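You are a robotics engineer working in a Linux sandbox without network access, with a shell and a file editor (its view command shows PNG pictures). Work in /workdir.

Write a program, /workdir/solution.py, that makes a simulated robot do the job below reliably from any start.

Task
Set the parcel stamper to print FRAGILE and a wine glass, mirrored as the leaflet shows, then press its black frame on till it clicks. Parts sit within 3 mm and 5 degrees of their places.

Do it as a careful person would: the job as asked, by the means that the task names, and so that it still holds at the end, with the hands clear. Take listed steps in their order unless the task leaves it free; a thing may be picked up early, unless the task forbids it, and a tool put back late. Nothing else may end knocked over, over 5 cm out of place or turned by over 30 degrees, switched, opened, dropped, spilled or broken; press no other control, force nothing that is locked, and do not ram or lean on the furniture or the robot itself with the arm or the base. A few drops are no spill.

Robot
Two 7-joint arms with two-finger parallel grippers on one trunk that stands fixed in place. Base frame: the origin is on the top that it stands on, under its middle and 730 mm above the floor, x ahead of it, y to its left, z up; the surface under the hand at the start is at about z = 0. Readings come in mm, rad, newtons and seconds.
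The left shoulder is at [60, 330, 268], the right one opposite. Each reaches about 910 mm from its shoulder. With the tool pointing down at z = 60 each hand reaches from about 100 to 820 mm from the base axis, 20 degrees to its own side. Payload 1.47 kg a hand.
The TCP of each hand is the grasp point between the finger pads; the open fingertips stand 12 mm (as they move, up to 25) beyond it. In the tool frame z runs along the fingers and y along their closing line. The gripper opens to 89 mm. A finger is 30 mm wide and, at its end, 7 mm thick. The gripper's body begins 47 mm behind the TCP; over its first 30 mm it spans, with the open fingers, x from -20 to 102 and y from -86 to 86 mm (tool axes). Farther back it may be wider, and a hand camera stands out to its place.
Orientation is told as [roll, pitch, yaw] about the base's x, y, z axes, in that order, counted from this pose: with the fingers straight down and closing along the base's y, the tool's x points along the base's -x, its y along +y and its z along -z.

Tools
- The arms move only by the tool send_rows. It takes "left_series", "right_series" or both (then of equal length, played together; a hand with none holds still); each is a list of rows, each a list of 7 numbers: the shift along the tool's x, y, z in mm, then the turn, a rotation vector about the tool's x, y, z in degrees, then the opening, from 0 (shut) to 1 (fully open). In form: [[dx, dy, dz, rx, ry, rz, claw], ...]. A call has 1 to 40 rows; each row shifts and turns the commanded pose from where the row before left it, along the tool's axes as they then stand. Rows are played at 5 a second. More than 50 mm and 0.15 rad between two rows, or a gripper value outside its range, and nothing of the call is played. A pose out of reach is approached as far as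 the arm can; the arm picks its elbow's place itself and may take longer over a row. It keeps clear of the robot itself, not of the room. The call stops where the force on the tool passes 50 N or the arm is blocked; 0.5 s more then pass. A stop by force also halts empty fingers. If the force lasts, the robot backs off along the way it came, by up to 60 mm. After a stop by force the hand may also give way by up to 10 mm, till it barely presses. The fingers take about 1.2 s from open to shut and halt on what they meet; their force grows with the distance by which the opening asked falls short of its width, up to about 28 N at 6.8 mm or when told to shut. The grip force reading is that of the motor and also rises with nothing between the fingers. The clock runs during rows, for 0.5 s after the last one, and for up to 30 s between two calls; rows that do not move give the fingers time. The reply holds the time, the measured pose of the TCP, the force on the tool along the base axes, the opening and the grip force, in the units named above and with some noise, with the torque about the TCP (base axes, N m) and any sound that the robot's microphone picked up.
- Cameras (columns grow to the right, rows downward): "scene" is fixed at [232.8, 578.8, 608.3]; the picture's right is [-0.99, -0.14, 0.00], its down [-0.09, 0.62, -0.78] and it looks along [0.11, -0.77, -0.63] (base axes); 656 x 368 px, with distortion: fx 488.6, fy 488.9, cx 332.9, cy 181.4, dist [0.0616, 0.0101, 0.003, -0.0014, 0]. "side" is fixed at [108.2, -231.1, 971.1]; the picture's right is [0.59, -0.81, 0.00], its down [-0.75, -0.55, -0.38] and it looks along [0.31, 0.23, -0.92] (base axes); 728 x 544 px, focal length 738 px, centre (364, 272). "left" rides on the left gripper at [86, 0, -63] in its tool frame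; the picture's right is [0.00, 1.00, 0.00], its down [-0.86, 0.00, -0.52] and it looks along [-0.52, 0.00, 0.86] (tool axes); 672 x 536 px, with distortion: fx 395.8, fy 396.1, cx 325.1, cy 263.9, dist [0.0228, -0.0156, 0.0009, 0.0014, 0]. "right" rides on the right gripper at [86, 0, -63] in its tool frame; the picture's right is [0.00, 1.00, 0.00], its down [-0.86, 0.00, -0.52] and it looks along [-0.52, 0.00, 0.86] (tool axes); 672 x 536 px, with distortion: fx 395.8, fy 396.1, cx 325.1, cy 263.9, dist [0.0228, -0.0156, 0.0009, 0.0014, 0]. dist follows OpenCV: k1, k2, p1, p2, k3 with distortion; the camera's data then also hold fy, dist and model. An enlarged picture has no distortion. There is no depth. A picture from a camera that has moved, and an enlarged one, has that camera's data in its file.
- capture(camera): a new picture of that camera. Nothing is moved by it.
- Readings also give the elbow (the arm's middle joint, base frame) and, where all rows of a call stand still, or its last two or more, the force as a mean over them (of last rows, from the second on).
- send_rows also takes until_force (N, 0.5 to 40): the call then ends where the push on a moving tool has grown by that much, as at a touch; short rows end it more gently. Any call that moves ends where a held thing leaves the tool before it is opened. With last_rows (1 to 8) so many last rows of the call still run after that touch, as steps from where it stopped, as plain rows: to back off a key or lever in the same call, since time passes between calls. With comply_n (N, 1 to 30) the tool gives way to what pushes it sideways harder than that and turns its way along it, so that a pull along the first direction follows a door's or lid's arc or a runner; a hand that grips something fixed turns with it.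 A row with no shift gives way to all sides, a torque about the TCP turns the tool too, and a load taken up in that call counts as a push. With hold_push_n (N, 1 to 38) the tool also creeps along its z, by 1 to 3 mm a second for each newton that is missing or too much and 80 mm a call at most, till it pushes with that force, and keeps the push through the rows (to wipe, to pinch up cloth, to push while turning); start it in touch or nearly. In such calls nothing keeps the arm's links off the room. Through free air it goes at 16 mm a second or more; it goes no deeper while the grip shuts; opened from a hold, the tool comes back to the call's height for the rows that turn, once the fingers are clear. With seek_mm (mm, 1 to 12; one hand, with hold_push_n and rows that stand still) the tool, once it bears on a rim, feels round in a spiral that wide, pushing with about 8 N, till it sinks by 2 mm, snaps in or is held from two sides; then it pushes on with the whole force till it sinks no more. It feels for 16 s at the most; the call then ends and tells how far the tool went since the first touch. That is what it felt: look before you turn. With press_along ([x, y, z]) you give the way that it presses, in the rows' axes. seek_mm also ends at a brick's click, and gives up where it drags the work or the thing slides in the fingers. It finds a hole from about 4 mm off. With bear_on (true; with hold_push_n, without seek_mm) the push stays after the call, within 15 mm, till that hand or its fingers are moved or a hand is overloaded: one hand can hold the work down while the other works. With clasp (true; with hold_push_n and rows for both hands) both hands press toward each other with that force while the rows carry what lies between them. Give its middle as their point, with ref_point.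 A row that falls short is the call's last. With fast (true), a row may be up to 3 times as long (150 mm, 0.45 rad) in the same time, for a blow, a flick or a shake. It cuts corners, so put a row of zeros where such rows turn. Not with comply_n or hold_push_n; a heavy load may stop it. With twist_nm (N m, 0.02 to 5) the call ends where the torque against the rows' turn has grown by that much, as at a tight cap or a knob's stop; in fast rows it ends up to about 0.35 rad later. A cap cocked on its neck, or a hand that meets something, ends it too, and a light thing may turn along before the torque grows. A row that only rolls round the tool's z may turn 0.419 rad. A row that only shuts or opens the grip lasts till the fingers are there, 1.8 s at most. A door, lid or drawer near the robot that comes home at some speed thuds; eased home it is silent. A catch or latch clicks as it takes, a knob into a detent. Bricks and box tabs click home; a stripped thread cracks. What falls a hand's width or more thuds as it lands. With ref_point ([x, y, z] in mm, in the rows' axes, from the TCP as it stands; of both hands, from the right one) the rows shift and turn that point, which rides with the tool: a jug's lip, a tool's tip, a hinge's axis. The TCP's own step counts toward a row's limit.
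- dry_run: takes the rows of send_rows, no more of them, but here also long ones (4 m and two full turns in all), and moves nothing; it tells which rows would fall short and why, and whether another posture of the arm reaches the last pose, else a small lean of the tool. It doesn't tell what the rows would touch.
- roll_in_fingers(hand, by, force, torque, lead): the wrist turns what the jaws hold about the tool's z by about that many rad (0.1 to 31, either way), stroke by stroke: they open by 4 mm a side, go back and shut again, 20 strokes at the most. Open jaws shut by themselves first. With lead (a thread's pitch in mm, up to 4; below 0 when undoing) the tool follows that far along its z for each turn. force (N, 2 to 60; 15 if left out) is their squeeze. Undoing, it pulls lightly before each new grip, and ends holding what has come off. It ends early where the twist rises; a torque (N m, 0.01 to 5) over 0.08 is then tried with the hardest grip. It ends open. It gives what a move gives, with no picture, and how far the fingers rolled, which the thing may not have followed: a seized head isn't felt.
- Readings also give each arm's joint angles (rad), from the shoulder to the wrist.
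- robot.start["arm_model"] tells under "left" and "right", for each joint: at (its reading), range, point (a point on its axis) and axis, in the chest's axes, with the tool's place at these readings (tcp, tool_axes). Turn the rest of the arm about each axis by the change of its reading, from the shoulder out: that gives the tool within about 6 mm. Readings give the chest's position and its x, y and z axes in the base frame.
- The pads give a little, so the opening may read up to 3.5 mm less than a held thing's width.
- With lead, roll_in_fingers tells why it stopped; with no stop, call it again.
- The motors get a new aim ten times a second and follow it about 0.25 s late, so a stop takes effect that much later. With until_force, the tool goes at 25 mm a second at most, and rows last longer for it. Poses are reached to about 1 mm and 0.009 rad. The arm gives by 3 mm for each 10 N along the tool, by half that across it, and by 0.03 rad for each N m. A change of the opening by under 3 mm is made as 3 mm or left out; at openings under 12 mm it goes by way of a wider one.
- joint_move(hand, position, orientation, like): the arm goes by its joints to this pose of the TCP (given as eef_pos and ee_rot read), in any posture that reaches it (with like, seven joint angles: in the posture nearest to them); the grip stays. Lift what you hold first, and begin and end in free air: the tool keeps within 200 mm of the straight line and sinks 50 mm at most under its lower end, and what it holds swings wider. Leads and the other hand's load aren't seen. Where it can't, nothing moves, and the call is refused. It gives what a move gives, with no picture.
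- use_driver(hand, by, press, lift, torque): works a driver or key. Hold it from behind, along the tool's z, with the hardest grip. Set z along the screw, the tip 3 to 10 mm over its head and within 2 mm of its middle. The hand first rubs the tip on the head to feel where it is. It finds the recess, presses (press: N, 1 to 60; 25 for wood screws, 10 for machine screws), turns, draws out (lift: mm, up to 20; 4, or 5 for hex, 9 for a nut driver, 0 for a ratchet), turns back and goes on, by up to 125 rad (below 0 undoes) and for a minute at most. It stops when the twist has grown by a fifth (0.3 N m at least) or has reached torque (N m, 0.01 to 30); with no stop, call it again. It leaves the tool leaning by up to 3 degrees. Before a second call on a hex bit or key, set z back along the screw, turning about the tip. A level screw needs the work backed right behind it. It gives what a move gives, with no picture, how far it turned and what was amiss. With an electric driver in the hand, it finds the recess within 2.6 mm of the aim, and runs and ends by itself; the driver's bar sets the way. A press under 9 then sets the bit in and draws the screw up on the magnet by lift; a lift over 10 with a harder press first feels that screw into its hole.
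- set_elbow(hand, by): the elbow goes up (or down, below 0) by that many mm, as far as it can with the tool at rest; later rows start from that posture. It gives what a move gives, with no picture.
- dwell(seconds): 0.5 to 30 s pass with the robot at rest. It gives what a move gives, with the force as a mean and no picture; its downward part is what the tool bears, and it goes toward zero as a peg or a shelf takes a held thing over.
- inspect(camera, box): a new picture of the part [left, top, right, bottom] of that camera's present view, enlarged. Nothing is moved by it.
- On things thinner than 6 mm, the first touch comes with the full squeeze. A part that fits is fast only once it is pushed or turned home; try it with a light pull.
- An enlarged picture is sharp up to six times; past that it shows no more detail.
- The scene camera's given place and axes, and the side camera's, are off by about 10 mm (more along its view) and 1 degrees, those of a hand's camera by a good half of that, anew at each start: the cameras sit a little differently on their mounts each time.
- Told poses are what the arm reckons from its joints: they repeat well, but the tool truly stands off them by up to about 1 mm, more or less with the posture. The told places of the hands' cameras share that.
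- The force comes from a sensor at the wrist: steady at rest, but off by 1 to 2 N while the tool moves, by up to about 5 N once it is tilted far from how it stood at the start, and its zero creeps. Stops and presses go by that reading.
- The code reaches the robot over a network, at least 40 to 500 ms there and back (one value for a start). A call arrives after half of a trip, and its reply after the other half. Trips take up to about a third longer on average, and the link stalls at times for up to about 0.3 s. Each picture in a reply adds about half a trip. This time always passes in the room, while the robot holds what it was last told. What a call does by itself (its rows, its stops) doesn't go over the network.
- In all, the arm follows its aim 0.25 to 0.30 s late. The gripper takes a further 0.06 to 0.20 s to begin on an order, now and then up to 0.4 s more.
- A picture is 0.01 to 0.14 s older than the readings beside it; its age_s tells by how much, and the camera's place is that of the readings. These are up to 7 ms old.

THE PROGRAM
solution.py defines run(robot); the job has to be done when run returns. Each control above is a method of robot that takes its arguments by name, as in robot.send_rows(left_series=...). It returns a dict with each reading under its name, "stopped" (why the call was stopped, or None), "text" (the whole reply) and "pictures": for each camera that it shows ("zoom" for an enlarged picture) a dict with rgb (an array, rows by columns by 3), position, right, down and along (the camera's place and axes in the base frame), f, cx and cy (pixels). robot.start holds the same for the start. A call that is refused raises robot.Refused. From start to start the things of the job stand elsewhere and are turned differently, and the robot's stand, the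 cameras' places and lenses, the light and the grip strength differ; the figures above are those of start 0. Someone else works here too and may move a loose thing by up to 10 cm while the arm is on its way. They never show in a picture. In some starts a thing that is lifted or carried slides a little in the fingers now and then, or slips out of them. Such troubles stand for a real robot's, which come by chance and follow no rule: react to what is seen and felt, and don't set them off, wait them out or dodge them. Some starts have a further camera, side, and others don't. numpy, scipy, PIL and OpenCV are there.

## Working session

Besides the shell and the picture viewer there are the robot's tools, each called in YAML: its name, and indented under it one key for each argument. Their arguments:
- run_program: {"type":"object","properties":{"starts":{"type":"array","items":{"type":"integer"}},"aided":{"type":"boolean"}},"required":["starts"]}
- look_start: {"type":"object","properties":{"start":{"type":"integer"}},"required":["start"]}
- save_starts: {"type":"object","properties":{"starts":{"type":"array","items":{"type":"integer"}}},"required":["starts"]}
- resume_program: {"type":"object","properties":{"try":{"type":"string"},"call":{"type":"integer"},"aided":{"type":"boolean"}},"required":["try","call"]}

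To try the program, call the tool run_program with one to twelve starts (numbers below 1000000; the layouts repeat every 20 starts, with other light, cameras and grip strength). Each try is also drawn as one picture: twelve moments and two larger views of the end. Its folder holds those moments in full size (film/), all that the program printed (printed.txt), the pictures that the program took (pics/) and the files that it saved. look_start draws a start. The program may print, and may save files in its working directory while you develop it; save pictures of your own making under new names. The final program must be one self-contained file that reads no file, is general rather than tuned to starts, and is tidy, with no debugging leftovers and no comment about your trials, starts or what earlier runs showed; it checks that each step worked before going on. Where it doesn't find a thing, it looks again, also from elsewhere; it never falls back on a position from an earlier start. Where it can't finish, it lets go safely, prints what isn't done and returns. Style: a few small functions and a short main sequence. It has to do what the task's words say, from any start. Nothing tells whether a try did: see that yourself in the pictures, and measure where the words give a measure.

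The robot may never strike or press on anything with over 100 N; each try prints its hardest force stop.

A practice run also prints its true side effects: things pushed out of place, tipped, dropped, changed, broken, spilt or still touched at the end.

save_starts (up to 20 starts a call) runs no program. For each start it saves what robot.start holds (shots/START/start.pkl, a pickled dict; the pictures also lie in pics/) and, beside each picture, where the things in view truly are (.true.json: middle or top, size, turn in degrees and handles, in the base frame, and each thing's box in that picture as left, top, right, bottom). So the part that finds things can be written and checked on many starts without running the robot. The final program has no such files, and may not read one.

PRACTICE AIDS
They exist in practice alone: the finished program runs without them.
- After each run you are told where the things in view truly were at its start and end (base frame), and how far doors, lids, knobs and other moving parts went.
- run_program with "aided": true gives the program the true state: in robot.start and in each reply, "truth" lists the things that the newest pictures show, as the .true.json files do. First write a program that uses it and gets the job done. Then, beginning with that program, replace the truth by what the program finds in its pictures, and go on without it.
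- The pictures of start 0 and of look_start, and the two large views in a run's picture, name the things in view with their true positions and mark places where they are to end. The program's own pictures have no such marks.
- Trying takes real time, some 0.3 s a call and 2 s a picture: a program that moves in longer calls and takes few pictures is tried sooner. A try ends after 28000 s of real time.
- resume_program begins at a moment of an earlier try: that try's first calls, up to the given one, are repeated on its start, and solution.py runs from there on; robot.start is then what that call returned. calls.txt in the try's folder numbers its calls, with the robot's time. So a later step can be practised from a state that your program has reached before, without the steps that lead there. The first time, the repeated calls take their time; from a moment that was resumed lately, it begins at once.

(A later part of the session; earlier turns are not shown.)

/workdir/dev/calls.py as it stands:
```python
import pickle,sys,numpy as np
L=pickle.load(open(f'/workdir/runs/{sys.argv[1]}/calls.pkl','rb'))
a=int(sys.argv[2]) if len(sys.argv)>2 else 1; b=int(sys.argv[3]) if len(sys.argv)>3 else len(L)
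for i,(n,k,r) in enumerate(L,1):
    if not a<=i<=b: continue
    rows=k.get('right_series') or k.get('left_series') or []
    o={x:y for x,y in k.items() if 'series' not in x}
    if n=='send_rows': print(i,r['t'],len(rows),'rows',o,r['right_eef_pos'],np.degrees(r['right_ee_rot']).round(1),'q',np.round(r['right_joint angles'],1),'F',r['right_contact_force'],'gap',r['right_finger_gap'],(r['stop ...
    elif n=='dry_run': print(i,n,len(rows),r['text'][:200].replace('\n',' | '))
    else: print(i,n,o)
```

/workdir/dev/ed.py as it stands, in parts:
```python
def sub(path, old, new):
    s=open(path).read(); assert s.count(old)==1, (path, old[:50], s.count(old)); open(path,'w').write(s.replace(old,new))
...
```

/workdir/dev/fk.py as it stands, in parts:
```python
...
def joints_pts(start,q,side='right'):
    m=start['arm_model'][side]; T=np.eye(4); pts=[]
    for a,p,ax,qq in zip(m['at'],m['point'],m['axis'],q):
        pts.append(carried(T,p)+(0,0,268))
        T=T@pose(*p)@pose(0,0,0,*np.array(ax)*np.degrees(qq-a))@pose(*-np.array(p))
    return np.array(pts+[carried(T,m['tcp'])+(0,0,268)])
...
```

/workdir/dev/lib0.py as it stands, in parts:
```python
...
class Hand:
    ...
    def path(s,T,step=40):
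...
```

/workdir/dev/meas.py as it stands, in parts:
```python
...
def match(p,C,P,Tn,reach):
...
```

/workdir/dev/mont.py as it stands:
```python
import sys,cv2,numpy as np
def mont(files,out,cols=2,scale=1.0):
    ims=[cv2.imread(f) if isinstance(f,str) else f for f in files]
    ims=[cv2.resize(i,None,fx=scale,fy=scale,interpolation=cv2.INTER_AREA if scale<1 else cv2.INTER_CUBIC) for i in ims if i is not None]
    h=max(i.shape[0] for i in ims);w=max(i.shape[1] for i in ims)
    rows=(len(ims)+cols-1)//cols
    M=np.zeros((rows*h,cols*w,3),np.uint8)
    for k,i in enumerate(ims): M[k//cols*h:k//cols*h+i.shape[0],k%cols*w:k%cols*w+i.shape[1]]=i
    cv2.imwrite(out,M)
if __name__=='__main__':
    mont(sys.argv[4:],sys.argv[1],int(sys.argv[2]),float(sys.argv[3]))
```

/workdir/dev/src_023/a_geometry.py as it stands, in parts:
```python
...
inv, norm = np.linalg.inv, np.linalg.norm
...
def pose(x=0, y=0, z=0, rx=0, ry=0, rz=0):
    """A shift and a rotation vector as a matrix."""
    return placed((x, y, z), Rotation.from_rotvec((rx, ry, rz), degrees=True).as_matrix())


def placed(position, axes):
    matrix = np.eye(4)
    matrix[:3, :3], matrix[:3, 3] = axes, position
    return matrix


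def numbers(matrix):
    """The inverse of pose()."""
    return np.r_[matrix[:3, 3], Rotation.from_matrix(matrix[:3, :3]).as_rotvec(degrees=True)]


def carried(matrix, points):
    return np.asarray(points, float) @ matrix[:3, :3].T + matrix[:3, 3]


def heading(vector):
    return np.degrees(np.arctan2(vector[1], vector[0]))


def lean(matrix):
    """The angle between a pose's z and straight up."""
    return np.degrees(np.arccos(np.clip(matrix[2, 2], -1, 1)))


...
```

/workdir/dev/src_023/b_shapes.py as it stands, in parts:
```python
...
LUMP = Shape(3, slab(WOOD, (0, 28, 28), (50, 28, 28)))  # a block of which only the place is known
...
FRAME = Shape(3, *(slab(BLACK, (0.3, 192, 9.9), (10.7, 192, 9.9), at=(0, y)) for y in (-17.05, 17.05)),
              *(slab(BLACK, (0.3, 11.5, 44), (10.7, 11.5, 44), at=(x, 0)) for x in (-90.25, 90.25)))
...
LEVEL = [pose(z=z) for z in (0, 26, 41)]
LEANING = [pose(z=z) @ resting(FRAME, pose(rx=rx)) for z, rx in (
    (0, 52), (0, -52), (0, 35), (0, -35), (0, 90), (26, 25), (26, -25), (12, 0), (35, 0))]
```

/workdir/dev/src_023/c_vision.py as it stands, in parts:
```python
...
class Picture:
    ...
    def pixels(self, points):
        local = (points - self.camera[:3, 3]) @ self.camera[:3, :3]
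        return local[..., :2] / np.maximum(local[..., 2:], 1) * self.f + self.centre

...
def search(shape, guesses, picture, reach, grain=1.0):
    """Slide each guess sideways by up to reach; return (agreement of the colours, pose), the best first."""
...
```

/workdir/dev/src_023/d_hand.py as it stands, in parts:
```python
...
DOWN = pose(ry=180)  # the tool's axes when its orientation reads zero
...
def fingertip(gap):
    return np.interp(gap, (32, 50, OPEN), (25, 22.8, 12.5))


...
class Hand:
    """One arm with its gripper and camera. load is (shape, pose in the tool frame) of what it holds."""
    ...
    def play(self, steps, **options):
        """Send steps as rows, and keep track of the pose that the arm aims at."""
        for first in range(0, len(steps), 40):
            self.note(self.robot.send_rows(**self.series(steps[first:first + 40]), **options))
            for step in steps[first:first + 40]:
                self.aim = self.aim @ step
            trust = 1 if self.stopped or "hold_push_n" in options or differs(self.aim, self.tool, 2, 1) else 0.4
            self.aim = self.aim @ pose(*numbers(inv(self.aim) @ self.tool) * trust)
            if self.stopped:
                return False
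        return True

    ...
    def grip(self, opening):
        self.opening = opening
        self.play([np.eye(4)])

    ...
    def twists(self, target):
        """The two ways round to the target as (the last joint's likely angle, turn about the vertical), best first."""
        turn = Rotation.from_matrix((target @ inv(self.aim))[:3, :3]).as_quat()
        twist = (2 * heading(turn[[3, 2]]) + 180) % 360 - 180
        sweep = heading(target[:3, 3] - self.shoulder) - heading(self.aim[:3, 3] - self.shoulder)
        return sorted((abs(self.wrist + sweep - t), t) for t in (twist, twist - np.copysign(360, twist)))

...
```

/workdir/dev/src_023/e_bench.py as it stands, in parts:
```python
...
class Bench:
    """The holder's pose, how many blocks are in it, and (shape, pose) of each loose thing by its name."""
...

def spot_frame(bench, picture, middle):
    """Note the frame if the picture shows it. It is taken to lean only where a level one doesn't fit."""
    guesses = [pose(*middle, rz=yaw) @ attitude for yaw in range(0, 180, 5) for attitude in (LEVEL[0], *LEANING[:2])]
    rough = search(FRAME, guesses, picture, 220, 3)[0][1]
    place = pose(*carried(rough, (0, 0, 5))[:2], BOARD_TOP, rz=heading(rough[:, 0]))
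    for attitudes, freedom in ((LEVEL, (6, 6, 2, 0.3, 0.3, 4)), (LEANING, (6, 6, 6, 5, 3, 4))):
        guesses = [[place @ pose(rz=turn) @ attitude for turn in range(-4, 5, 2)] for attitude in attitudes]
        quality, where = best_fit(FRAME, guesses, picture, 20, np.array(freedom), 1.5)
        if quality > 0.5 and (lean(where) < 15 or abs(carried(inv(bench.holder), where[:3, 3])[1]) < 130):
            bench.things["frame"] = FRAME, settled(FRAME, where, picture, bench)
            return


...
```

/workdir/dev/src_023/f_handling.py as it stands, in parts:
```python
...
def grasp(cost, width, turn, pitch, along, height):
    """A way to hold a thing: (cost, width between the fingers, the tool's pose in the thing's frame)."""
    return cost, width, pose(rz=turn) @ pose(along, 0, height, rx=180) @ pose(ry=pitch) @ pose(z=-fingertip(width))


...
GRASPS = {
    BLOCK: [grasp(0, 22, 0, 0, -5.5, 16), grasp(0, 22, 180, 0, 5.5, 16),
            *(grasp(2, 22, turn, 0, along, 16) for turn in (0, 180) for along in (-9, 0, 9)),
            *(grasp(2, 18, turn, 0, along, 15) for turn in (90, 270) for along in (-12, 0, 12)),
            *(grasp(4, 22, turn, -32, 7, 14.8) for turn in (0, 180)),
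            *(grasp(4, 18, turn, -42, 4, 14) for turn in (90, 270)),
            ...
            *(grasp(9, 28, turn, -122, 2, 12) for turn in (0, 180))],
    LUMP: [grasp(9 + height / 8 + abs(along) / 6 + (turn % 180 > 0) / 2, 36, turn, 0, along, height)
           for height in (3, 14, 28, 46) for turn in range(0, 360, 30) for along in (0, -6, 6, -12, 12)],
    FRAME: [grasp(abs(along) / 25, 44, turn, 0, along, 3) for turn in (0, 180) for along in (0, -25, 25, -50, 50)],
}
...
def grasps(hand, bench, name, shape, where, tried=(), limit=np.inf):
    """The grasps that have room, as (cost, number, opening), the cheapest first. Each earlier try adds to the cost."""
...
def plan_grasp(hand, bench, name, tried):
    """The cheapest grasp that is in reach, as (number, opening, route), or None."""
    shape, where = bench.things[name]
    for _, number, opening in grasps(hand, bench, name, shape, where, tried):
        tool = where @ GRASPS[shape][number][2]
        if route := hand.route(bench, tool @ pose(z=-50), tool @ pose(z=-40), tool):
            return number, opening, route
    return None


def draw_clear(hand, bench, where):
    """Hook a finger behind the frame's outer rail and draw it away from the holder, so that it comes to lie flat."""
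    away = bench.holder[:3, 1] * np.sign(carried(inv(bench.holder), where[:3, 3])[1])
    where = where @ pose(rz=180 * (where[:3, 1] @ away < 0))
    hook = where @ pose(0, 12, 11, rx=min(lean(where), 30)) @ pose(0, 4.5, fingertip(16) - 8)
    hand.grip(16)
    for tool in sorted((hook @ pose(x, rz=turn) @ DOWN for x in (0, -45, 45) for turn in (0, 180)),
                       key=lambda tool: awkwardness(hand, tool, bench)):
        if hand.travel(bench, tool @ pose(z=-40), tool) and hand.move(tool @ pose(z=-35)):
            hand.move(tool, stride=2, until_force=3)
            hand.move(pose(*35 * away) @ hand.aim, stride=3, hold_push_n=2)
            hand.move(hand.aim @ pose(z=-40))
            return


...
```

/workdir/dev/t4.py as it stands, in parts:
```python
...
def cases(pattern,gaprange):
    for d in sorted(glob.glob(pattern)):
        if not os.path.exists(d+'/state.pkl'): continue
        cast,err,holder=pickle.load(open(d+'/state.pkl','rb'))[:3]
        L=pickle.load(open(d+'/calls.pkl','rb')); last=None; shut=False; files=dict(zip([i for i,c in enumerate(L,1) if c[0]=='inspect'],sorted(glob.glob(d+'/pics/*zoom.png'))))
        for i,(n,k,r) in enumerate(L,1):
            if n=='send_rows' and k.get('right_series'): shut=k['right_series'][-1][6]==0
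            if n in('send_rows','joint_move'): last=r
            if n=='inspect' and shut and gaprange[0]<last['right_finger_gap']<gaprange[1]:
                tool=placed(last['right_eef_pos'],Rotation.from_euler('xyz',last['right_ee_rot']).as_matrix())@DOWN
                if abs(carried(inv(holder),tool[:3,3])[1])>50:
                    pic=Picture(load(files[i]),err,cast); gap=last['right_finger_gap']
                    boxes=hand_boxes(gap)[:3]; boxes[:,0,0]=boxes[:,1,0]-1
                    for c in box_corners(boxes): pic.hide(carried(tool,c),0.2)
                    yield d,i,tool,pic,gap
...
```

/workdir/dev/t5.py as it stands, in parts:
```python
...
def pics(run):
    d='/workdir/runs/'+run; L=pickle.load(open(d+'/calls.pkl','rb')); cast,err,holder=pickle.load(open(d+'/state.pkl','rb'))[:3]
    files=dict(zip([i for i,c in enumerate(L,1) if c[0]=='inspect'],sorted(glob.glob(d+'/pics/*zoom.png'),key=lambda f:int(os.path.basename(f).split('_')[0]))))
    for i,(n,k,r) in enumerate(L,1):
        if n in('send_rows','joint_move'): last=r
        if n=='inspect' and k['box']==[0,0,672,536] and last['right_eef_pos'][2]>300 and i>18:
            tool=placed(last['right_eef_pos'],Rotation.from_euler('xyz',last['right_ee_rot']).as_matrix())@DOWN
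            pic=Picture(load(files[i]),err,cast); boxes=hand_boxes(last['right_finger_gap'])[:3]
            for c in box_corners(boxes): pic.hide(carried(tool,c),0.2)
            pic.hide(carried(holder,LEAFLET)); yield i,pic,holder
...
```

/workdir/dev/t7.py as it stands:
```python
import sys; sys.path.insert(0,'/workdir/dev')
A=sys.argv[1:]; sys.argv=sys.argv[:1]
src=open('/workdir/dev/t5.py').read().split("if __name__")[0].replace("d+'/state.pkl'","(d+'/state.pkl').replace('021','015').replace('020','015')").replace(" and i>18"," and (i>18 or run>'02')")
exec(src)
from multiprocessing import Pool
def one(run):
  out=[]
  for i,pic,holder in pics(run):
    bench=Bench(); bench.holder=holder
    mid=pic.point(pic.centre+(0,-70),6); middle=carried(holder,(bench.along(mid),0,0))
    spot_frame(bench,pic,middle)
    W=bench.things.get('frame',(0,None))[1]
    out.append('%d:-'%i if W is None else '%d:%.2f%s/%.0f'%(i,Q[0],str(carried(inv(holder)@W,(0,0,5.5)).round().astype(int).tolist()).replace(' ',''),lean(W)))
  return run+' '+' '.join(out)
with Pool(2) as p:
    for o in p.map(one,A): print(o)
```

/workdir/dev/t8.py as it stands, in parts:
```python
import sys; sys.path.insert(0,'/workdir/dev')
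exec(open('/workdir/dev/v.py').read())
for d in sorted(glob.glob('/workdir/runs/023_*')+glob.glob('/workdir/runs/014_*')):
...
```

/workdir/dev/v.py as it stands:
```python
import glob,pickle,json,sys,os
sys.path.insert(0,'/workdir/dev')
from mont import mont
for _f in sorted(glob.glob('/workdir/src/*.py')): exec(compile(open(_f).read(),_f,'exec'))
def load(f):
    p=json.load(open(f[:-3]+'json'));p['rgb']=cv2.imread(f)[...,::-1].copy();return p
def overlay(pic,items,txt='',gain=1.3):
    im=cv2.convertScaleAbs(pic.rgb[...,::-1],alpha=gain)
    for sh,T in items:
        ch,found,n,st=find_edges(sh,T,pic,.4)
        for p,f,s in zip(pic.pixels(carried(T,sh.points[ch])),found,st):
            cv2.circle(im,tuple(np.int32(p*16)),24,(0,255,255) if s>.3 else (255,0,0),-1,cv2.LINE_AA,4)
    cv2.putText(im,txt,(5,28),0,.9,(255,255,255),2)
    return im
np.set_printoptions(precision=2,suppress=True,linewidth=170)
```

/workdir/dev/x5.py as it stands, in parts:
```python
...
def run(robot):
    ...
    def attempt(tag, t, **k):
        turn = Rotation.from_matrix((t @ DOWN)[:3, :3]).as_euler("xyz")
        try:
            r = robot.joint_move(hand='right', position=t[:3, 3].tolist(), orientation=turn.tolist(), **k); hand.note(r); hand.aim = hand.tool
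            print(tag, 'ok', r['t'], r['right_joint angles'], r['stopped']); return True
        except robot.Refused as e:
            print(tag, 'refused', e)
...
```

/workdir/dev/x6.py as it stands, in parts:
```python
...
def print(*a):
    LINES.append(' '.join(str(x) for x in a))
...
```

```bash
cd /workdir; tail -22 runs/024_start50/log.txt | cut -c1-150; echo; sed -n '/DROP R/,$p' runs/024_start66/log.txt | cut -c1-150 | head -60
```

```text
   lower {'until_force': 10} [ 361.3 -119.8   60.6] 
pick glass ('', 0, 31) t 867.6 OK gap 22.1 at [ 484. -377.   76.] wrist -171 call 602 ov 74
DROP glass at [73. 27. 72.] call 605
   seen [8] q0.92 [ 424. -176.   15.] -45 lean 91 ov 75
pick 8 ('', 20, 32.5) t 891.6 OK gap 28.1 at [ 425. -179.   65.] wrist 95 call 621 ov 76
   load True q0.75 [ 10.76   0.55  18.85 -89.59] was [ 10.  -0.  20. -90.] gap 28.1 ov 77
set_down [262. -89.  75.] lean 174 call 631
   seen [9] q0.92 [264. -92.  15.] -64 lean 91 ov 78
pick 9 ('', 15, 31) t 932.7 OK gap 22.1 at [249. -76.  66.] wrist -175 call 647 ov 79
   load True q0.70 [  3.1    0.91  42.48 -31.67] was [  1.91  -0.    41.26 -32.  ] gap 22.1 ov 80
set_down [261. -47.  77.] lean 147 call 658
   seen ['glass'] q0.87 [261. -92.  21.] -90 lean 0 ov 81
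pick glass ('', 0, 31) t 982.5 OK gap 22.1 at [260. -84.  77.] wrist 117 call 673 ov 82
   load True q0.81 [ 5.78 -0.48 39.78  0.62] was [ 5.5 -0.  41.   0. ] gap 22.1 ov 83
   holder 0.77 [-1.13 -0.72  0.34 -0.2 ]
   lower {'until_force': 10} [361.1 -98.9  60.8]  17 : the force on the tool changed by as much as was asked; the
pick frame ('', 0, 53) t 1012.2 OK gap 43.9 at [ 476. -164.   61.] wrist -88 call 699 ov 86
DROP frame at [ 6. -8. 72.] call 702
   lower {'hold_push_n': 2} [ 273.7 -146.7   34.9] 
pick frame None t 1043.5 FAILED gap 15.8 at [ 258. -146.   71.] wrist -12 call 728 ov 88
Not done, as frame wasn't found. Still to do: frame.
Not done, as frame wasn't found. Still to do: frame.

DROP R at [77.  6. 73.] call 142
   seen [3] q0.95 [ 148. -219.    9.] -179 lean 90 ov 24
   seen [] q0.06 [ 169. -234.   20.] ov 25
   seen [] q0.07 [ 142. -208.   20.] ov 26
pick 3 None t 224.2 FAILED gap 0.0 at [ 361. -287.  213.] wrist -88 call 176 ov 26
pick 3 None t 224.2 FAILED gap 0.0 at [ 361. -287.  213.] wrist -88 call 1136 ov 26
   seen [4] q0.94 [ 148. -219.    9.] -159 lean 90 ov 27
   seen [] q0.06 [ 170. -231.   20.] ov 28
pick 4 None t 444.6 FAILED gap 0.0 at [ 361. -287.  212.] wrist -88 call 1167 ov 28
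pick 4 None t 444.6 FAILED gap 0.0 at [ 361. -287.  212.] wrist -88 call 2127 ov 28
   seen [5] q0.95 [ 149. -219.    9.] -160 lean 90 ov 29
   seen [] q0.07 [ 171. -230.   20.] ov 30
pick 5 None t 663.5 FAILED gap 0.0 at [ 361. -286.  212.] wrist -88 call 2158 ov 30
pick 5 ('LUMP', 209, 45) t 863.5 FAILED gap 45.0 at [ 156. -210.  164.] wrist -30 call 3028 ov 30
   seen [6] q0.89 [ 153. -219.   18.] -178 lean 89 ov 31
pick 6 None t 869.5 FAILED gap 45.0 at [ 360. -287.  213.] wrist -88 call 3058 ov 31
pick 6 ('LUMP', 183, 45) t 1067.0 FAILED gap 45.0 at [ 154. -208.  120.] wrist -166 call 3883 ov 31
   seen [7] q0.88 [ 149. -219.   10.] 179 lean 89 ov 32
pick 7 None t 1076.6 FAILED gap 45.0 at [ 361. -287.  213.] wrist -88 call 3913 ov 32
pick 7 ('LUMP', 209, 45) t 1294.8 FAILED gap 45.0 at [ 156. -211.  164.] wrist -30 call 4869 ov 32
   seen [8] q0.86 [ 149. -219.   11.] 176 lean 89 ov 33
pick 8 None t 1300.7 FAILED gap 45.0 at [ 360. -287.  212.] wrist -88 call 4899 ov 33
pick 8 ('LUMP', 204, 45) t 1500.6 FAILED gap 45.0 at [ 160. -216.  163.] wrist -4 call 5767 ov 33
   seen [9] q0.86 [ 153. -219.   18.] -180 lean 89 ov 34
pick 9 None t 1506.5 FAILED gap 45.0 at [ 360. -287.  212.] wrist -87 call 5797 ov 34
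pick 9 ('LUMP', 214, 45) t 1695.2 FAILED gap 45.0 at [ 153. -208.  165.] wrist -57 call 6619 ov 34
   seen [10] q0.89 [ 149. -219.   10.] -176 lean 89 ov 35
pick 10 None t 1701.0 FAILED gap 45.0 at [ 360. -287.  213.] wrist -88 call 6649 ov 35
Not done, as R couldn't be put in place. Still to do: R, A, G, I, L, E, glass, frame.
Not done, as R couldn't be put in place. Still to do: R, A, G, I, L, E, glass, frame.
```

```bash
cd /workdir; ls runs/024_start50/ov* | tail -8; python3 dev/mont.py dev/m1.png 3 0.75 runs/024_start50/ov0{87,88,89,90}.jpg runs/024_start66/ov02{3,4}.jpg; python3 dev/calls.py 024_start66 138 152 | cut -c1-170
```

```text
runs/024_start50/ov097.jpg
runs/024_start50/ov098.jpg
runs/024_start50/ov099.jpg
runs/024_start50/ov100.jpg
runs/024_start50/ov101.jpg
runs/024_start50/ov102.jpg
runs/024_start50/ov103.jpg
runs/024_start50/ov104.jpg
138 208.1 1 rows {} [389.4, -461.0, 46.4] [0.000e+00 1.000e-01 1.548e+02] q [-0.1 -0.  -0.2  2.7 -0.   0.5  0.1] F [0.2, -0.1, 0.1] gap 22.0  
139 209.2 2 rows {} [389.3, -461.1, 77.1] [0.000e+00 1.000e-01 1.548e+02] q [-0.1 -0.1 -0.2  2.7 -0.   0.6  0.1] F [0.1, -0.1, -0.1] gap 22.0  
140 dry_run 3 every row is in reach
141 210.3 1 rows {} [389.4, -461.2, 106.4] [1.000e-01 1.000e-01 1.549e+02] q [-0.1 -0.2 -0.2  2.6 -0.1  0.7  0.1] F [0.1, -0.5, -0.3] gap 22.0  
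142 211.8 4 rows {} [372.2, -308.5, 106.0] [1.000e-01 1.000e-01 1.548e+02] q [ 0.  -0.3  0.   2.8  0.   0.7  0.5] F [-0.2, -0.3, -0.5] gap 22.0  
143 213.2 1 rows {} [372.4, -308.8, 106.0] [1.000e-01 0.000e+00 1.548e+02] q [ 0.  -0.3  0.   2.8  0.   0.7  0.5] F [0.0, -0.2, -0.2] gap 34.1  
144 214.8 1 rows {} [372.4, -308.8, 106.0] [1.000e-01 0.000e+00 1.548e+02] q [ 0.  -0.3  0.   2.8  0.   0.7  0.5] F [-0.3, -0.2, -0.2] gap 0.0  
145 dry_run 9 every row is in reach
146 218.9 16 rows {} [361.0, -366.4, 316.6] [  0.   21.1 -89.9] q [ 0.6 -0.7 -0.7  2.3 -0.1  1.5 -1.5] F [0.0, 0.0, -0.4] gap 0.0  
147 inspect {'camera': 'right', 'box': [0, 0, 672, 536]}
148 inspect {'camera': 'right', 'box': [61, 69, 147, 137]}
149 inspect {'camera': 'right', 'box': [79, 82, 164, 150]}
150 inspect {'camera': 'right', 'box': [46, 52, 133, 121]}
151 222.8 1 rows {} [360.8, -366.2, 316.2] [  0.1  21.  -89.8] q [ 0.6 -0.7 -0.7  2.3 -0.1  1.4 -1.5] F [-0.1, -0.1, -0.4] gap 0.0  
152 joint_move {'hand': 'right', 'position': [360.9063130307978, -286.7930429127751, 212.8284115762039], 'orientation': [1.1102230246251565e-16, 0.36651914291880905, -1.5
```

View /workdir/dev/m1.png

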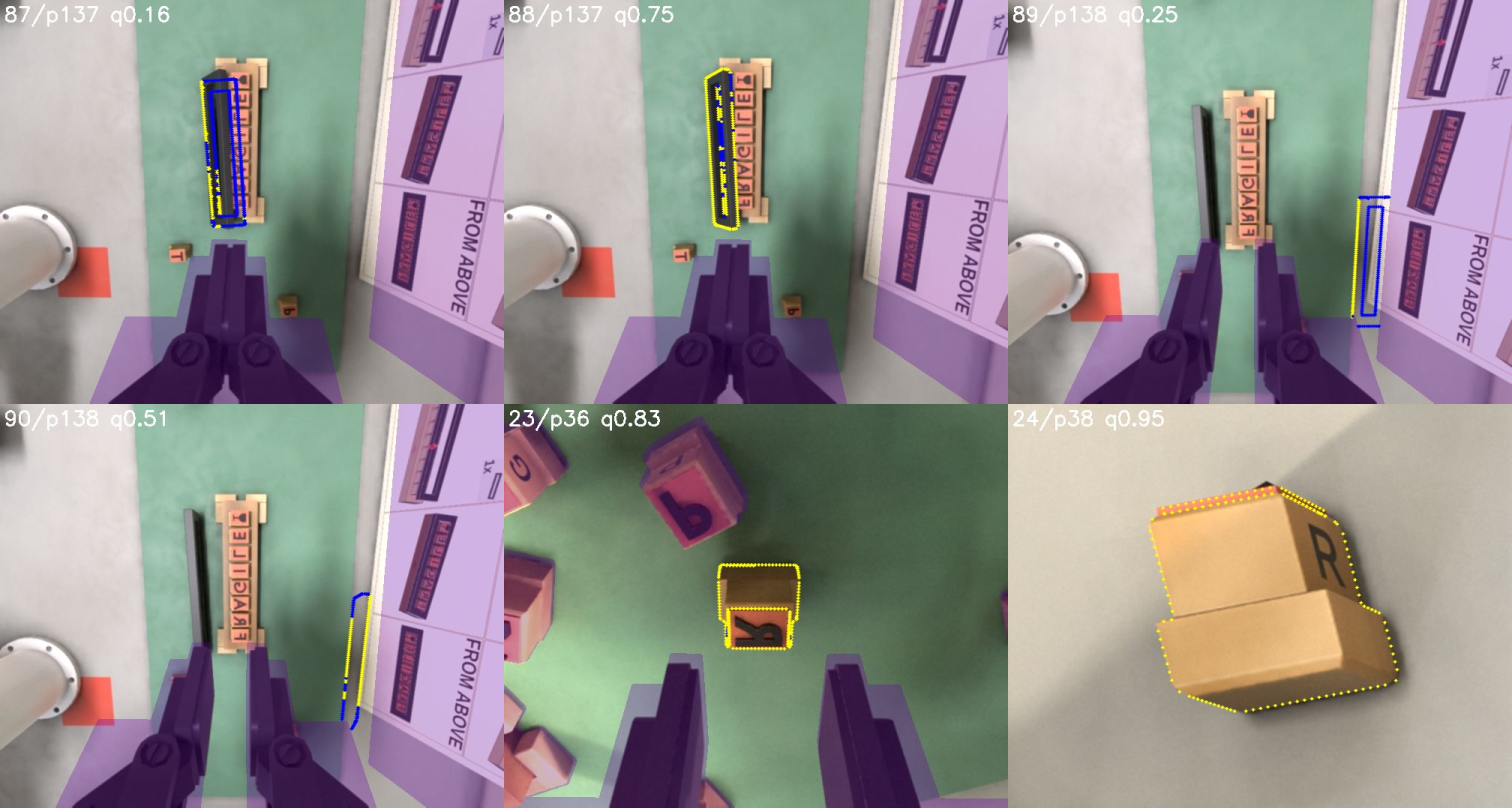

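```bash
cd /workdir; python3 - <<'E'
import glob,re,numpy as np
for f in sorted(glob.glob('runs/01[14]_*/log.txt')+glob.glob('runs/023*/log.txt')):
    L=open(f).read().split('\n'); pos={}; ev=None; out=[]
    for l in L:
        m=re.match(r"\s+seen \['?(\w+)'?\] q[\d.]+ \[\s*(-?\d+)\.\s+(-?\d+)\.\s+(-?\d+)\.\] -?\d+ lean (\d+)",l)
        if m:
            n=m[1]; p=np.array([int(m[2]),int(m[3])])
            if ev and (n==ev[1] or n.isdigit()) and ev[2] is not None: out.append('%s %s %s->%s d%.0f lean%s'%(ev[0],ev[1],ev[2].tolist(),p.tolist(),np.linalg.norm(p-ev[2]),m[5])); ev=None
            pos[n]=p
        m=re.match(r'pick (\w+) .* (OK|FAILED)',l)
        if m: cur=m[1]; ev=('moved',cur,pos.get(cur)) if m[2]=='FAILED' else None
        m=re.match(r'\s+!! call \d+ t [\d.]+ \[\s*(-?\d+)\.\s+(-?\d+)\.\s+(-?\d+)\.\].*left the tool',l)
        if m: ev=('SLIP@z'+m[3],cur,np.array([int(m[1]),int(m[2])]))
    print(f[5:-8],'; '.join(out))
E
python3 - <<'E'
import sys; sys.path.insert(0,'/workdir/dev')
exec(open('/workdir/dev/v.py').read())
L=pickle.load(open('/workdir/runs/024_start66/calls.pkl','rb'))
import collections,re
c=collections.Counter(re.sub(r'[\d.]+','N',r['text'])[:230] for n,k,r in L if n=='dry_run')
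for t,n in c.most_common(5): print(n,t)
best=[]
for d in glob.glob('/workdir/runs/02[34]*')+glob.glob('/workdir/runs/01[45]*'):
  for n,k,r in pickle.load(open(d+'/calls.pkl','rb')):
    if n=='send_rows' and 'right_series' in k:
        tool=placed(r['right_eef_pos'],Rotation.from_euler('xyz',r['right_ee_rot']).as_matrix())@DOWN
        best.append((norm(carried(tool,(0,0,-247))-(60,-330,268)),r['right_joint angles'][3]))
best=np.array(sorted(best)); print(best[:3],best[50],best[200],best[-1])
print(pickle.load(open('/workdir/shots/0/start.pkl','rb'))['arm_model']['right'].keys() if 1 else '')
E
```

```text
011_start1 
011_start11 
011_start12 
011_start14 moved R [314, -330]->[304, -398] d69 lean0
011_start17 
011_start19 
011_start2 SLIP@z105 A [282, -164]->[276, -55] d109 lean91; SLIP@z101 1 [257, -130]->[258, -129] d1 lean91; moved L [298, -229]->[263, -141] d95 lean0; moved E [412, -229]->[412, -229] d0 lean0; moved E [412, -229]->[412, -229] d0 lean0; moved E [412, -229]->[412, -229] d0 lean0; moved E [412, -229]->[412, -228] d1 lean0; moved E [412, -228]->[412, -228] d0 lean0; moved E [412, -228]->[412, -229] d1 lean0; moved E [412, -229]->[412, -229] d0 lean0; SLIP@z104 E [363, -128]->[320, -129] d43 lean0
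011_start3 
011_start4 
011_start5 moved 1 [405, -560]->[404, -558] d2 lean93; moved 2 [404, -558]->[404, -558] d0 lean93
011_start6 
011_start7 
014_start1 SLIP@z106 R [286, -189]->[283, -280] d91 lean0
014_start17 SLIP@z106 R [280, -235]->[272, -174] d62 lean0; moved I [254, 39]->[331, 55] d79 lean0
014_start5 SLIP@z106 F [488, -5]->[487, 0] d5 lean0
014_start9 
023_start100 moved G [491, -314]->[474, -387] d75 lean0
023_start128 SLIP@z106 R [320, -343]->[338, -385] d46 lean0; moved L [336, -465]->[404, -457] d68 lean0
023_start150 moved I [402, 125]->[451, 91] d60 lean0
023_start173 moved L [262, -477]->[300, -443] d51 lean0
023_start195 
023_start216 moved glass [394, -328]->[346, -396] d83 lean0
023_start238 
1225 right hand would fall short: row N (row N: joint N, N at its end (N is at the shoulder); short by N mm and N rad; another posture of the arm reaches the last pose)
828 right hand would fall short: row N, N, N (row N: joint N, N at its end (N is at the shoulder); short by N mm and N rad; another posture of the arm reaches the last pose)
674 right hand would fall short: row N, N (row N: joint N, N at its end (N is at the shoulder); short by N mm and N rad; another posture of the arm reaches the last pose)
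276 right hand would fall short: row N, N, N, N, N, N (row N: the arm would meet the robot's body; short by N mm and N rad; another posture of the arm reaches the last pose)
268 right hand would fall short: row N, N, N, N, N, N, N, N, N, N, N, N, N (row N: joint N, N at its end (N is at the shoulder); short by N mm and N rad; another posture of the arm reaches the last pose)
[[165.45   3.16]
 [165.48   3.16]
 [165.48   3.16]] [210.45   3.14] [254.19   2.98] [705.51   0.82]
dict_keys(['at', 'range', 'point', 'axis', 'slides', 'tcp', 'tool_axes'])
```

```bash
cd /workdir; python3 dev/calls.py 024_start66 3019 3029 | cut -c1-250; python3 - <<'E'
import pickle,numpy as np
m=pickle.load(open('/workdir/shots/0/start.pkl','rb'))['arm_model']['right']
for k,v in m.items(): print(k,np.round(v,2).tolist())
E
```

```text
3019 dry_run 15 right hand would fall short: row 14, 15 (row 14: joint 4, 7 at its end (1 is at the shoulder); short by 6.0 mm and 0.0 rad; another posture of the arm reaches the last pose)
3020 dry_run 15 right hand would fall short: row 15 (row 15: joint 2, 4, 7 at its end (1 is at the shoulder); short by 31.0 mm and 0.0 rad; another posture of the arm reaches the last pose)
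3021 dry_run 6 right hand would fall short: row 6 (row 6: joint 2, 4 at its end (1 is at the shoulder); short by 31.0 mm and 0.0 rad; another posture of the arm reaches the last pose)
3022 dry_run 26 right hand would fall short: row 14, 15, 16, 17, 18, 19, 20, 21, 22, 23, 24, 25, 26 (row 14: joint 2, 7 at its end (1 is at the shoulder); short by 8.0 mm and 0.227 rad; another posture of the arm rea
3023 dry_run 6 every row is in reach
3024 857.1 1 rows {} [360.9, -286.5, 212.7] [  0.   20.9 -90. ] q [ 0.5 -0.7 -0.6  2.6  0.   1.1 -1.5] F [-0.3, -0.7, 0.0] gap 45.0  
3025 859.9 6 rows {} [154.9, -210.2, 127.0] [ 1.000e-01 -1.000e-01 -1.201e+02] q [ 0.6 -1.4  0.4  3.2  0.4  1.4 -0.4] F [-0.4, -0.7, 0.0] gap 45.0  
3026 860.8 1 rows {} [154.8, -210.5, 124.5] [   0.2   -0.2 -120.1] q [ 0.6 -1.4  0.4  3.2  0.4  1.4 -0.5] F [-0.6, -0.4, 0.2] gap 45.0  
3027 862.5 1 rows {} [155.0, -210.2, 123.6] [   0.2   -0.2 -120.1] q [ 0.6 -1.4  0.4  3.2  0.4  1.4 -0.5] F [-0.6, -0.7, 0.0] gap 45.0  
3028 863.5 1 rows {} [155.5, -210.4, 164.1] [ 0.000e+00  1.000e-01 -1.201e+02] q [ 0.5 -1.4  0.4  3.   0.4  1.5 -0.5] F [-0.3, -0.5, 0.0] gap 45.0  
3029 dry_run 5 every row is in reach
at [1.46, -0.32, -0.88, 2.06, -0.25, 1.3, -2.47]
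range [[-3.05, 3.05], [-2.02, 2.06], [-3.05, 3.05], [-0.05, 3.16], [-3.05, 3.05], [-1.66, 3.11], [-3.05, 3.05]]
point [[60.0, -330.0, 0.0], [60.0, -330.0, 0.0], [49.6, -421.2, 278.3], [93.4, -394.3, 288.8], [379.6, -191.8, 270.0], [379.6, -191.8, 270.0], [439.3, -144.6, 173.0]]
axis [[0.0, 0.0, 1.0], [-0.99, 0.11, 0.0], [-0.04, -0.31, 0.95], [-0.55, 0.8, 0.24], [0.75, 0.6, -0.27], [-0.62, 0.78, -0.0], [0.0, -0.0, -1.0]]Traceback (most recent call last):
  File "<stdin>", line 3, in <module>
    return _wrapfunc(a, 'round', decimals=decimals, out=out)
    return _wrapit(obj, method, *args, **kwds)
    result = getattr(arr, method)(*args, **kwds)
numpy._core._exceptions._UFuncOutputCastingError: Cannot cast ufunc 'multiply' output from dtype('float64') to dtype('bool') with casting rule 'same_kind'
```

```bash
cd /workdir; python3 dev/calls.py 024_start50 702 730 | cut -c1-190; ls runs/024_start50/film; python3 - <<'E'
import sys; sys.path.insert(0,'/workdir/dev')
sys.argv=sys.argv[:1]
exec(open('/workdir/dev/t5.py').read().split("if __name__")[0])
ims=[]
for i,pic,holder in pics('024_start50'):
    if 702<i<735:
        bench=Bench(); bench.holder=holder; spot_frame(bench,pic,holder[:3,3]); W=Q[1]
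        print(i,Q[0],numbers(inv(holder)@W),carried(inv(holder)@W,[(0,22,0),(0,-22,0),(0,0,5.5)]))
        x,y=np.int32(pic.pixels(holder[:3,3])); ims.append(cv2.resize(cv2.convertScaleAbs(pic.rgb[max(y-130,0):y+130,x-100:x+60,::-1],alpha=1.6),(480,780),interpolation=cv2.INTER_CUBIC))
cv2.imwrite('/workdir/dev/m1.png',np.hstack(ims[:3]))
E
```

```text
702 1018.5 24 rows {} [354.4, -185.6, 90.8] [-0.3 -0.1 93.8] q [ 0.7 -0.2 -0.3  2.7 -0.1  0.6  2. ] F [-0.4, 0.3, -0.6] gap 43.9  
703 1019.7 1 rows {} [354.5, -185.6, 90.8] [-0.3 -0.1 93.8] q [ 0.7 -0.2 -0.3  2.7 -0.1  0.6  2. ] F [-0.4, 0.3, 0.0] gap 56.1  
704 1021.6 1 rows {} [354.5, -185.6, 90.7] [-0.3 -0.1 93.8] q [ 0.7 -0.2 -0.3  2.7 -0.1  0.6  2. ] F [-0.4, 0.4, 0.1] gap 0.0  
705 dry_run 13 every row is in reach
706 1027.1 24 rows {} [362.5, -243.0, 317.8] [  0.1  21.1 -89.7] q [ 1.4 -1.2 -0.8  2.4 -0.5  1.5 -0.8] F [-0.2, 0.3, 0.1] gap 0.0  
707 inspect {'camera': 'right', 'box': [0, 0, 672, 536]}
708 1028.4 1 rows {} [362.6, -243.0, 317.4] [  0.   21.1 -89.9] q [ 1.4 -1.2 -0.8  2.4 -0.5  1.5 -0.8] F [-0.5, 0.2, 0.0] gap 0.0  
709 joint_move {'hand': 'right', 'position': [362.3794409084565, -237.37308003954314, 213.34139460429245], 'orientation': [1.1102230246251565e-16, 0.36651914291880905, -1.5707963267948966], 
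710 dry_run 7 right hand would fall short: row 3, 4, 5, 6, 7 (row 3: joint 4 at its end (1 is at the shoulder); short by 8.0 mm and 0.052 rad; another posture of the arm reaches the last pos
711 dry_run 26 right hand would fall short: row 14, 15, 16, 17, 18, 19, 20, 21, 22, 23, 24, 25, 26 (row 14: joint 2, 7 at its end (1 is at the shoulder); short by 7.0 mm and 0.297 rad; anoth
712 dry_run 14 right hand would fall short: row 8, 9, 10, 11, 12, 13, 14 (row 8: joint 2, 4 at its end (1 is at the shoulder); short by 3.0 mm and 0.052 rad; no clear posture reaches the las
713 dry_run 16 right hand would fall short: row 13, 14, 15, 16 (row 13: joint 4 at its end (1 is at the shoulder); short by 2.0 mm and 0.052 rad; no clear posture reaches the last pose from 
714 dry_run 7 right hand would fall short: row 3, 4, 5, 6, 7 (row 3: joint 4 at its end (1 is at the shoulder); short by 7.0 mm and 0.052 rad; no clear posture reaches the last pose from her
715 dry_run 26 right hand would fall short: row 13, 14, 15, 16, 17, 18, 19, 20, 21, 22, 23, 24, 25, 26 (row 13: joint 2, 7 at its end (1 is at the shoulder); short by 2.0 mm and 0.052 rad; n
716 dry_run 14 right hand would fall short: row 9, 10, 11, 12, 13, 14 (row 9: joint 2, 4 at its end (1 is at the shoulder); short by 16.0 mm and 0.314 rad; no clear posture reaches the last 
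717 dry_run 16 right hand would fall short: row 13, 14, 15, 16 (row 13: joint 4 at its end (1 is at the shoulder); short by 6.0 mm and 0.157 rad; no clear posture reaches the last pose from 
718 dry_run 7 right hand would fall short: row 3, 4, 5, 6, 7 (row 3: joint 4 at its end (1 is at the shoulder); short by 7.0 mm and 0.052 rad; no clear posture reaches the last pose from her
719 dry_run 26 right hand would fall short: row 13, 14, 15, 16, 17, 18, 19, 20, 21, 22, 23, 24, 25, 26 (row 13: joint 2, 7 at its end (1 is at the shoulder); short by 2.0 mm and 0.052 rad; n
720 dry_run 14 right hand would fall short: row 9, 10, 11, 12, 13, 14 (row 9: joint 2, 4 at its end (1 is at the shoulder); short by 16.0 mm and 0.314 rad; no clear posture reaches the last 
721 dry_run 16 right hand would fall short: row 13, 14, 15, 16 (row 13: joint 4 at its end (1 is at the shoulder); short by 6.0 mm and 0.157 rad; no clear posture reaches the last pose from 
722 1032.3 1 rows {} [362.3, -237.4, 213.5] [ -0.1  20.9 -90.2] q [ 0.6 -0.6 -0.5  2.6  0.1  1.  -1.4] F [-0.6, 0.3, 0.1] gap 15.8  
723 dry_run 5 every row is in reach
724 1034.3 6 rows {} [291.4, -145.2, 98.5] [ 24.4  -3.7 -86.6] q [ 0.4 -0.6  0.5  3.1 -0.3  0.4 -0.5] F [-0.6, 0.4, 0.4] gap 15.8  
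725 1035.1 1 rows {} [293.5, -145.8, 68.7] [ 24.4  -3.7 -86.7] q [ 0.2 -0.4  0.6  3.1 -0.4  0.2 -0.4] F [-0.4, 0.3, 0.0] gap 15.8  
726 1039.5 18 rows {'until_force': 3} [306.7, -147.3, 39.3] [ 24.4  -3.7 -86.6] q [-0.3 -0.3  1.   3.  -1.   0.1  0. ] F [-0.4, 0.4, 0.3] gap 15.8 stopped in row 18 (right hand): the force o
727 1042.5 12 rows {'hold_push_n': 2} [273.7, -146.7, 34.9] [ 24.4  -3.7 -86.6] q [-0.  -0.3  0.8  3.  -1.   0.1  0.1] F [-2.6, -1.3, 6.5] gap 15.8  
728 1043.5 1 rows {} [257.7, -145.9, 70.7] [ 24.3  -3.6 -86.6] q [ 0.6 -0.5  0.4  3.1 -0.6  0.3 -0.2] F [-0.4, 0.2, -0.2] gap 15.8  
729 dry_run 5 every row is in reach
730 1044.4 1 rows {} [257.5, -144.9, 98.1] [ 24.4  -3.6 -86.6] q [ 0.7 -0.7  0.2  3.1 -0.5  0.5 -0.3] F [-0.5, 0.4, 0.0] gap 15.8  
00_0s.png
01_38s.png
02_82s.png
03_118s.png
04_174s.png
05_245s.png
06_341s.png
07_482s.png
08_673s.png
09_794s.png
10_931s.png
11_1074s.png
707 0.7587885549271499 [  11.09  -25.17   22.61    2.91   80.34 -156.07] [[ 12.94 -37.9    4.77]
 [  9.24 -12.43  40.46]
 [ 11.12 -29.64  25.81]]
732 0.5030633906240574 [ 106.47  153.97   16.85   -3.95  -82.67 -159.43] [[107.04 141.29  34.82]
 [105.9  166.65  -1.12]
 [106.67 158.47  20.01]]
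```

View /workdir/dev/m1.png

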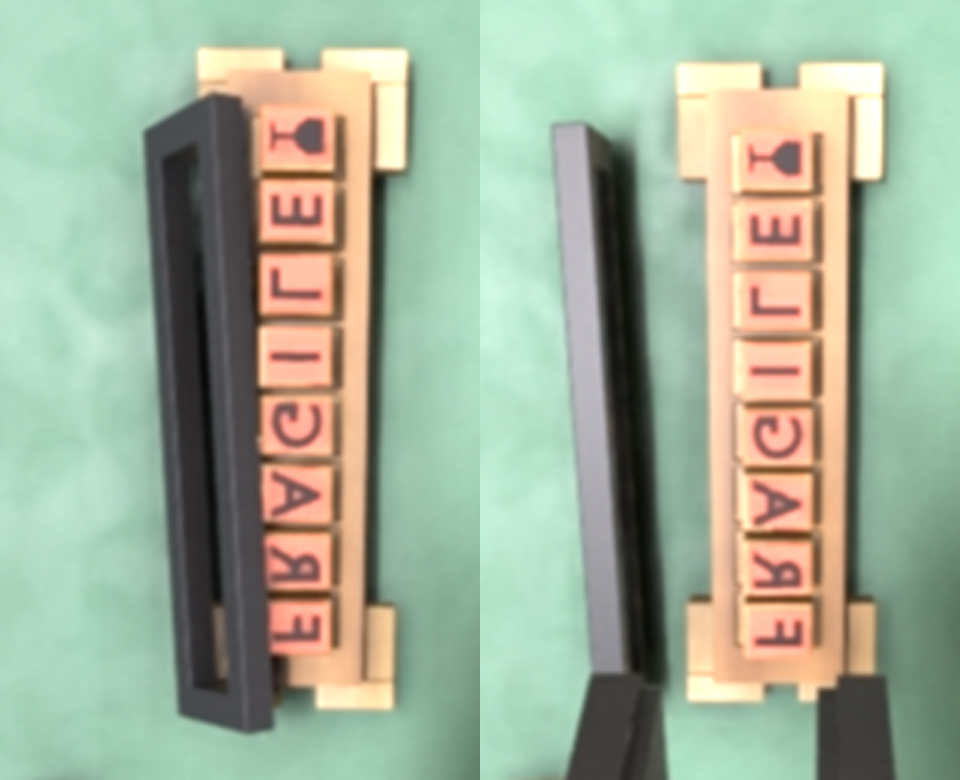

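```bash
cd /workdir; python3 - <<'E'
import sys; sys.path.insert(0,'dev')
from ed import sub
sub('src/b_shapes.py','''(0, 52), (0, -52), (0, 35), (0, -35), (0, 90), (26, 25)''','''(0, 90), (0, 52), (0, -52), (0, 35), (0, -35), (26, 25)''')
sub('src/e_bench.py','''    guesses = [pose(*middle, rz=yaw) @ attitude for yaw in range(0, 180, 5) for attitude in (LEVEL[0], *LEANING[:2])]
    rough = search(FRAME, guesses, picture, 220, 3)[0][1]
''','''    guesses = [pose(*middle, rz=yaw) @ attitude for yaw in range(0, 180, 5) for attitude in (LEVEL[0], *LEANING[:3])]
    rough = search(FRAME, guesses, picture, 200, 3)[0][1]
''')
sub('src/e_bench.py','''        spot_frame(bench, picture, middle)
''','''        spot_frame(bench, picture, carried(bench.holder, (along, -60, 0)))  # clear of the leaflet's shadow
''')
sub('src/f_handling.py','''    LUMP: [grasp(9 + height / 8 + abs(along) / 6 + (turn % 180 > 0) / 2, 36, turn, 0, along, height)
           for height in (3, 14, 28, 46) for turn in range(0, 360, 30) for along in (0, -6, 6, -12, 12)],
''','''    LUMP: [*(grasp(9 + height / 8 + abs(along) / 6 + (turn % 180 > 0) / 2, 36, turn, 0, along, height)
             for height in (3, 14, 28, 46) for turn in range(0, 360, 30) for along in (0, -6, 6, -12, 12)),
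           *(grasp(10 + height / 8, 36, turn, -25, 0, height) for height in (3, 9) for turn in range(0, 360, 30))],
''')
sub('src/f_handling.py','''    for _, number, opening in grasps(hand, bench, name, shape, where, tried):
''','''    for _, number, opening in grasps(hand, bench, name, shape, where, tried)[:30]:
''')
sub('src/f_handling.py','''    """Hook a finger behind the frame's outer rail and draw it away from the holder, so that it comes to lie flat."""
    away = bench.holder[:3, 1] * np.sign(carried(inv(bench.holder), where[:3, 3])[1])
    where = where @ pose(rz=180 * (where[:3, 1] @ away < 0))
    hook = where @ pose(0, 12, 11, rx=min(lean(where), 30)) @ pose(0, 4.5, fingertip(16) - 8)
    hand.grip(16)
''','''    """Draw the frame away from the holder, so that it comes to lie flat: with a finger hooked behind its outer
    rail or, if it stands on its edge, behind its upper one."""
    away = bench.holder[:3, 1] * np.sign(carried(inv(bench.holder), where[:3, 3])[1])
    where = where @ pose(rz=180 * (where[:3, 1] @ away < 0))
    hook, feel = where @ pose(0, 12, 11, rx=min(lean(where), 30)) @ pose(0, 4.5, fingertip(16) - 8), {"hold_push_n": 2}
    if lean(where) > 70:
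        middle = carried(where, FRAME.corners.mean(0))
        hook, feel = pose(*middle + (0, 0, fingertip(16) + 13), rz=heading(where[:, 0])), {"until_force": 5}
    hand.grip(16)
''')
sub('src/f_handling.py','stride=3, hold_push_n=2)','stride=3, **feel)')
E
sed -i 's/middle=carried(holder,(bench.along(mid),0,0))/middle=carried(holder,(bench.along(mid),-60,0))/' dev/t7.py; sed -i "s/ and (i>18 or run>'02')/ and (i>18 or '020'<run<'023')/" dev/t7.py
OMP_NUM_THREADS=1 python3 dev/t7.py 021_start8 024_start50 023_start150 023_start128 014_start5 | sed -E 's/ [0-9]+:-//g' | cut -c1-700
python3 - <<'E'
import sys; sys.path.insert(0,'/workdir/dev')
exec(open('/workdir/dev/v.py').read())
cast,err,holder=pickle.load(open('/workdir/runs/024_start66/state.pkl','rb'))[:3]
b=Bench(); b.holder=holder; b.count=1
h=Hand.__new__(Hand); h.shoulder=np.array([60,-330,268]); h.aim=pose(363,-287,213,rz=-90)@pose(ry=21)@DOWN; h.wrist=np.degrees(-1.5)
W=holder@pose(*carried(inv(holder),(148,-219,0))[:2])
for c,n,o in grasps(h,b,None,LUMP,W)[:12]:
    t=W@GRASPS[LUMP][n][2]; print(round(c,1),n,o,'lean %.0f'%lean(t),'stretch %.0f'%norm(carried(t,(0,0,-247))-h.shoulder),np.round(h.twists(t)[0]))
E
```

```text
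021_start8 7:0.86[-4,-41,18]/38 21:0.80[-5,-70,5]/0 36:0.80[-3,-86,5]/0 45:0.82[-3,-86,5]/0 60:0.77[-1,-105,5]/0
024_start50 20:0.87[-14,108,5]/0 32:0.56[-32,105,5]/0 60:0.81[-15,107,5]/0 121:0.83[-14,108,5]/0 124:0.88[-14,108,5]/0 133:0.74[-14,108,5]/0 136:0.81[-14,108,5]/0 166:0.86[-15,108,5]/0 212:0.85[-14,108,5]/0 257:0.87[-15,108,5]/0 261:0.88[-15,108,5]/0 271:0.78[-13,108,5]/0 274:0.82[-14,108,5]/0 305:0.87[-15,108,5]/0 331:0.78[-14,108,5]/0 376:0.82[-15,108,5]/0 401:0.79[-14,108,5]/0 446:0.81[-15,108,5]/0 471:0.77[-14,109,5]/0 516:0.77[-14,108,5]/0 538:0.82[-15,114,5]/0 565:0.78[-15,114,5]/0 610:0.80[-14,114,5]/0 635:0.81[-15,114,5]/0 662:0.73[-15,114,5]/0 707:0.75[11,-29,27]/54 732:0.83[12,-58,24]/89 735:0.83[12,-58,23]/89 744:0.77[12,-58,23]/89 747:0.55[12,-55,32]/91
023_start150 20:0.86[-15,108,5]/0 32:0.51[-33,105,5]/0
023_start128 20:0.84[-51,98,5]/0 32:0.80[-51,99,5]/0
014_start5 20:0.88[-14,106,5]/0 33:0.50[-33,106,5]/0 54:0.80[-13,107,5]/0 102:0.80[-14,106,5]/0 128:0.76[-14,108,5]/0 245:0.83[-15,106,5]/0 363:0.87[-4,100,5]/0
11.3 245 45 lean 155 stretch 256 [ 12. -30.]
11.3 244 45 lean 155 stretch 252 [ 16. -60.]
11.5 246 45 lean 155 stretch 243 [40. -0.]
11.7 243 45 lean 155 stretch 231 [ 44. -90.]
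11.8 245 40.5 lean 155 stretch 256 [ 12. -30.]
11.8 244 40.5 lean 155 stretch 252 [ 16. -60.]
12.0 247 45 lean 155 stretch 213 [69. 30.]
12.0 246 40.5 lean 155 stretch 243 [40. -0.]
12.0 257 45 lean 155 stretch 256 [ 12. -30.]
12.1 256 45 lean 155 stretch 252 [ 16. -60.]
12.2 0 45 lean 180 stretch 142 [ 138. -180.]
12.2 30 45 lean 180 stretch 142 [42. -0.]
```

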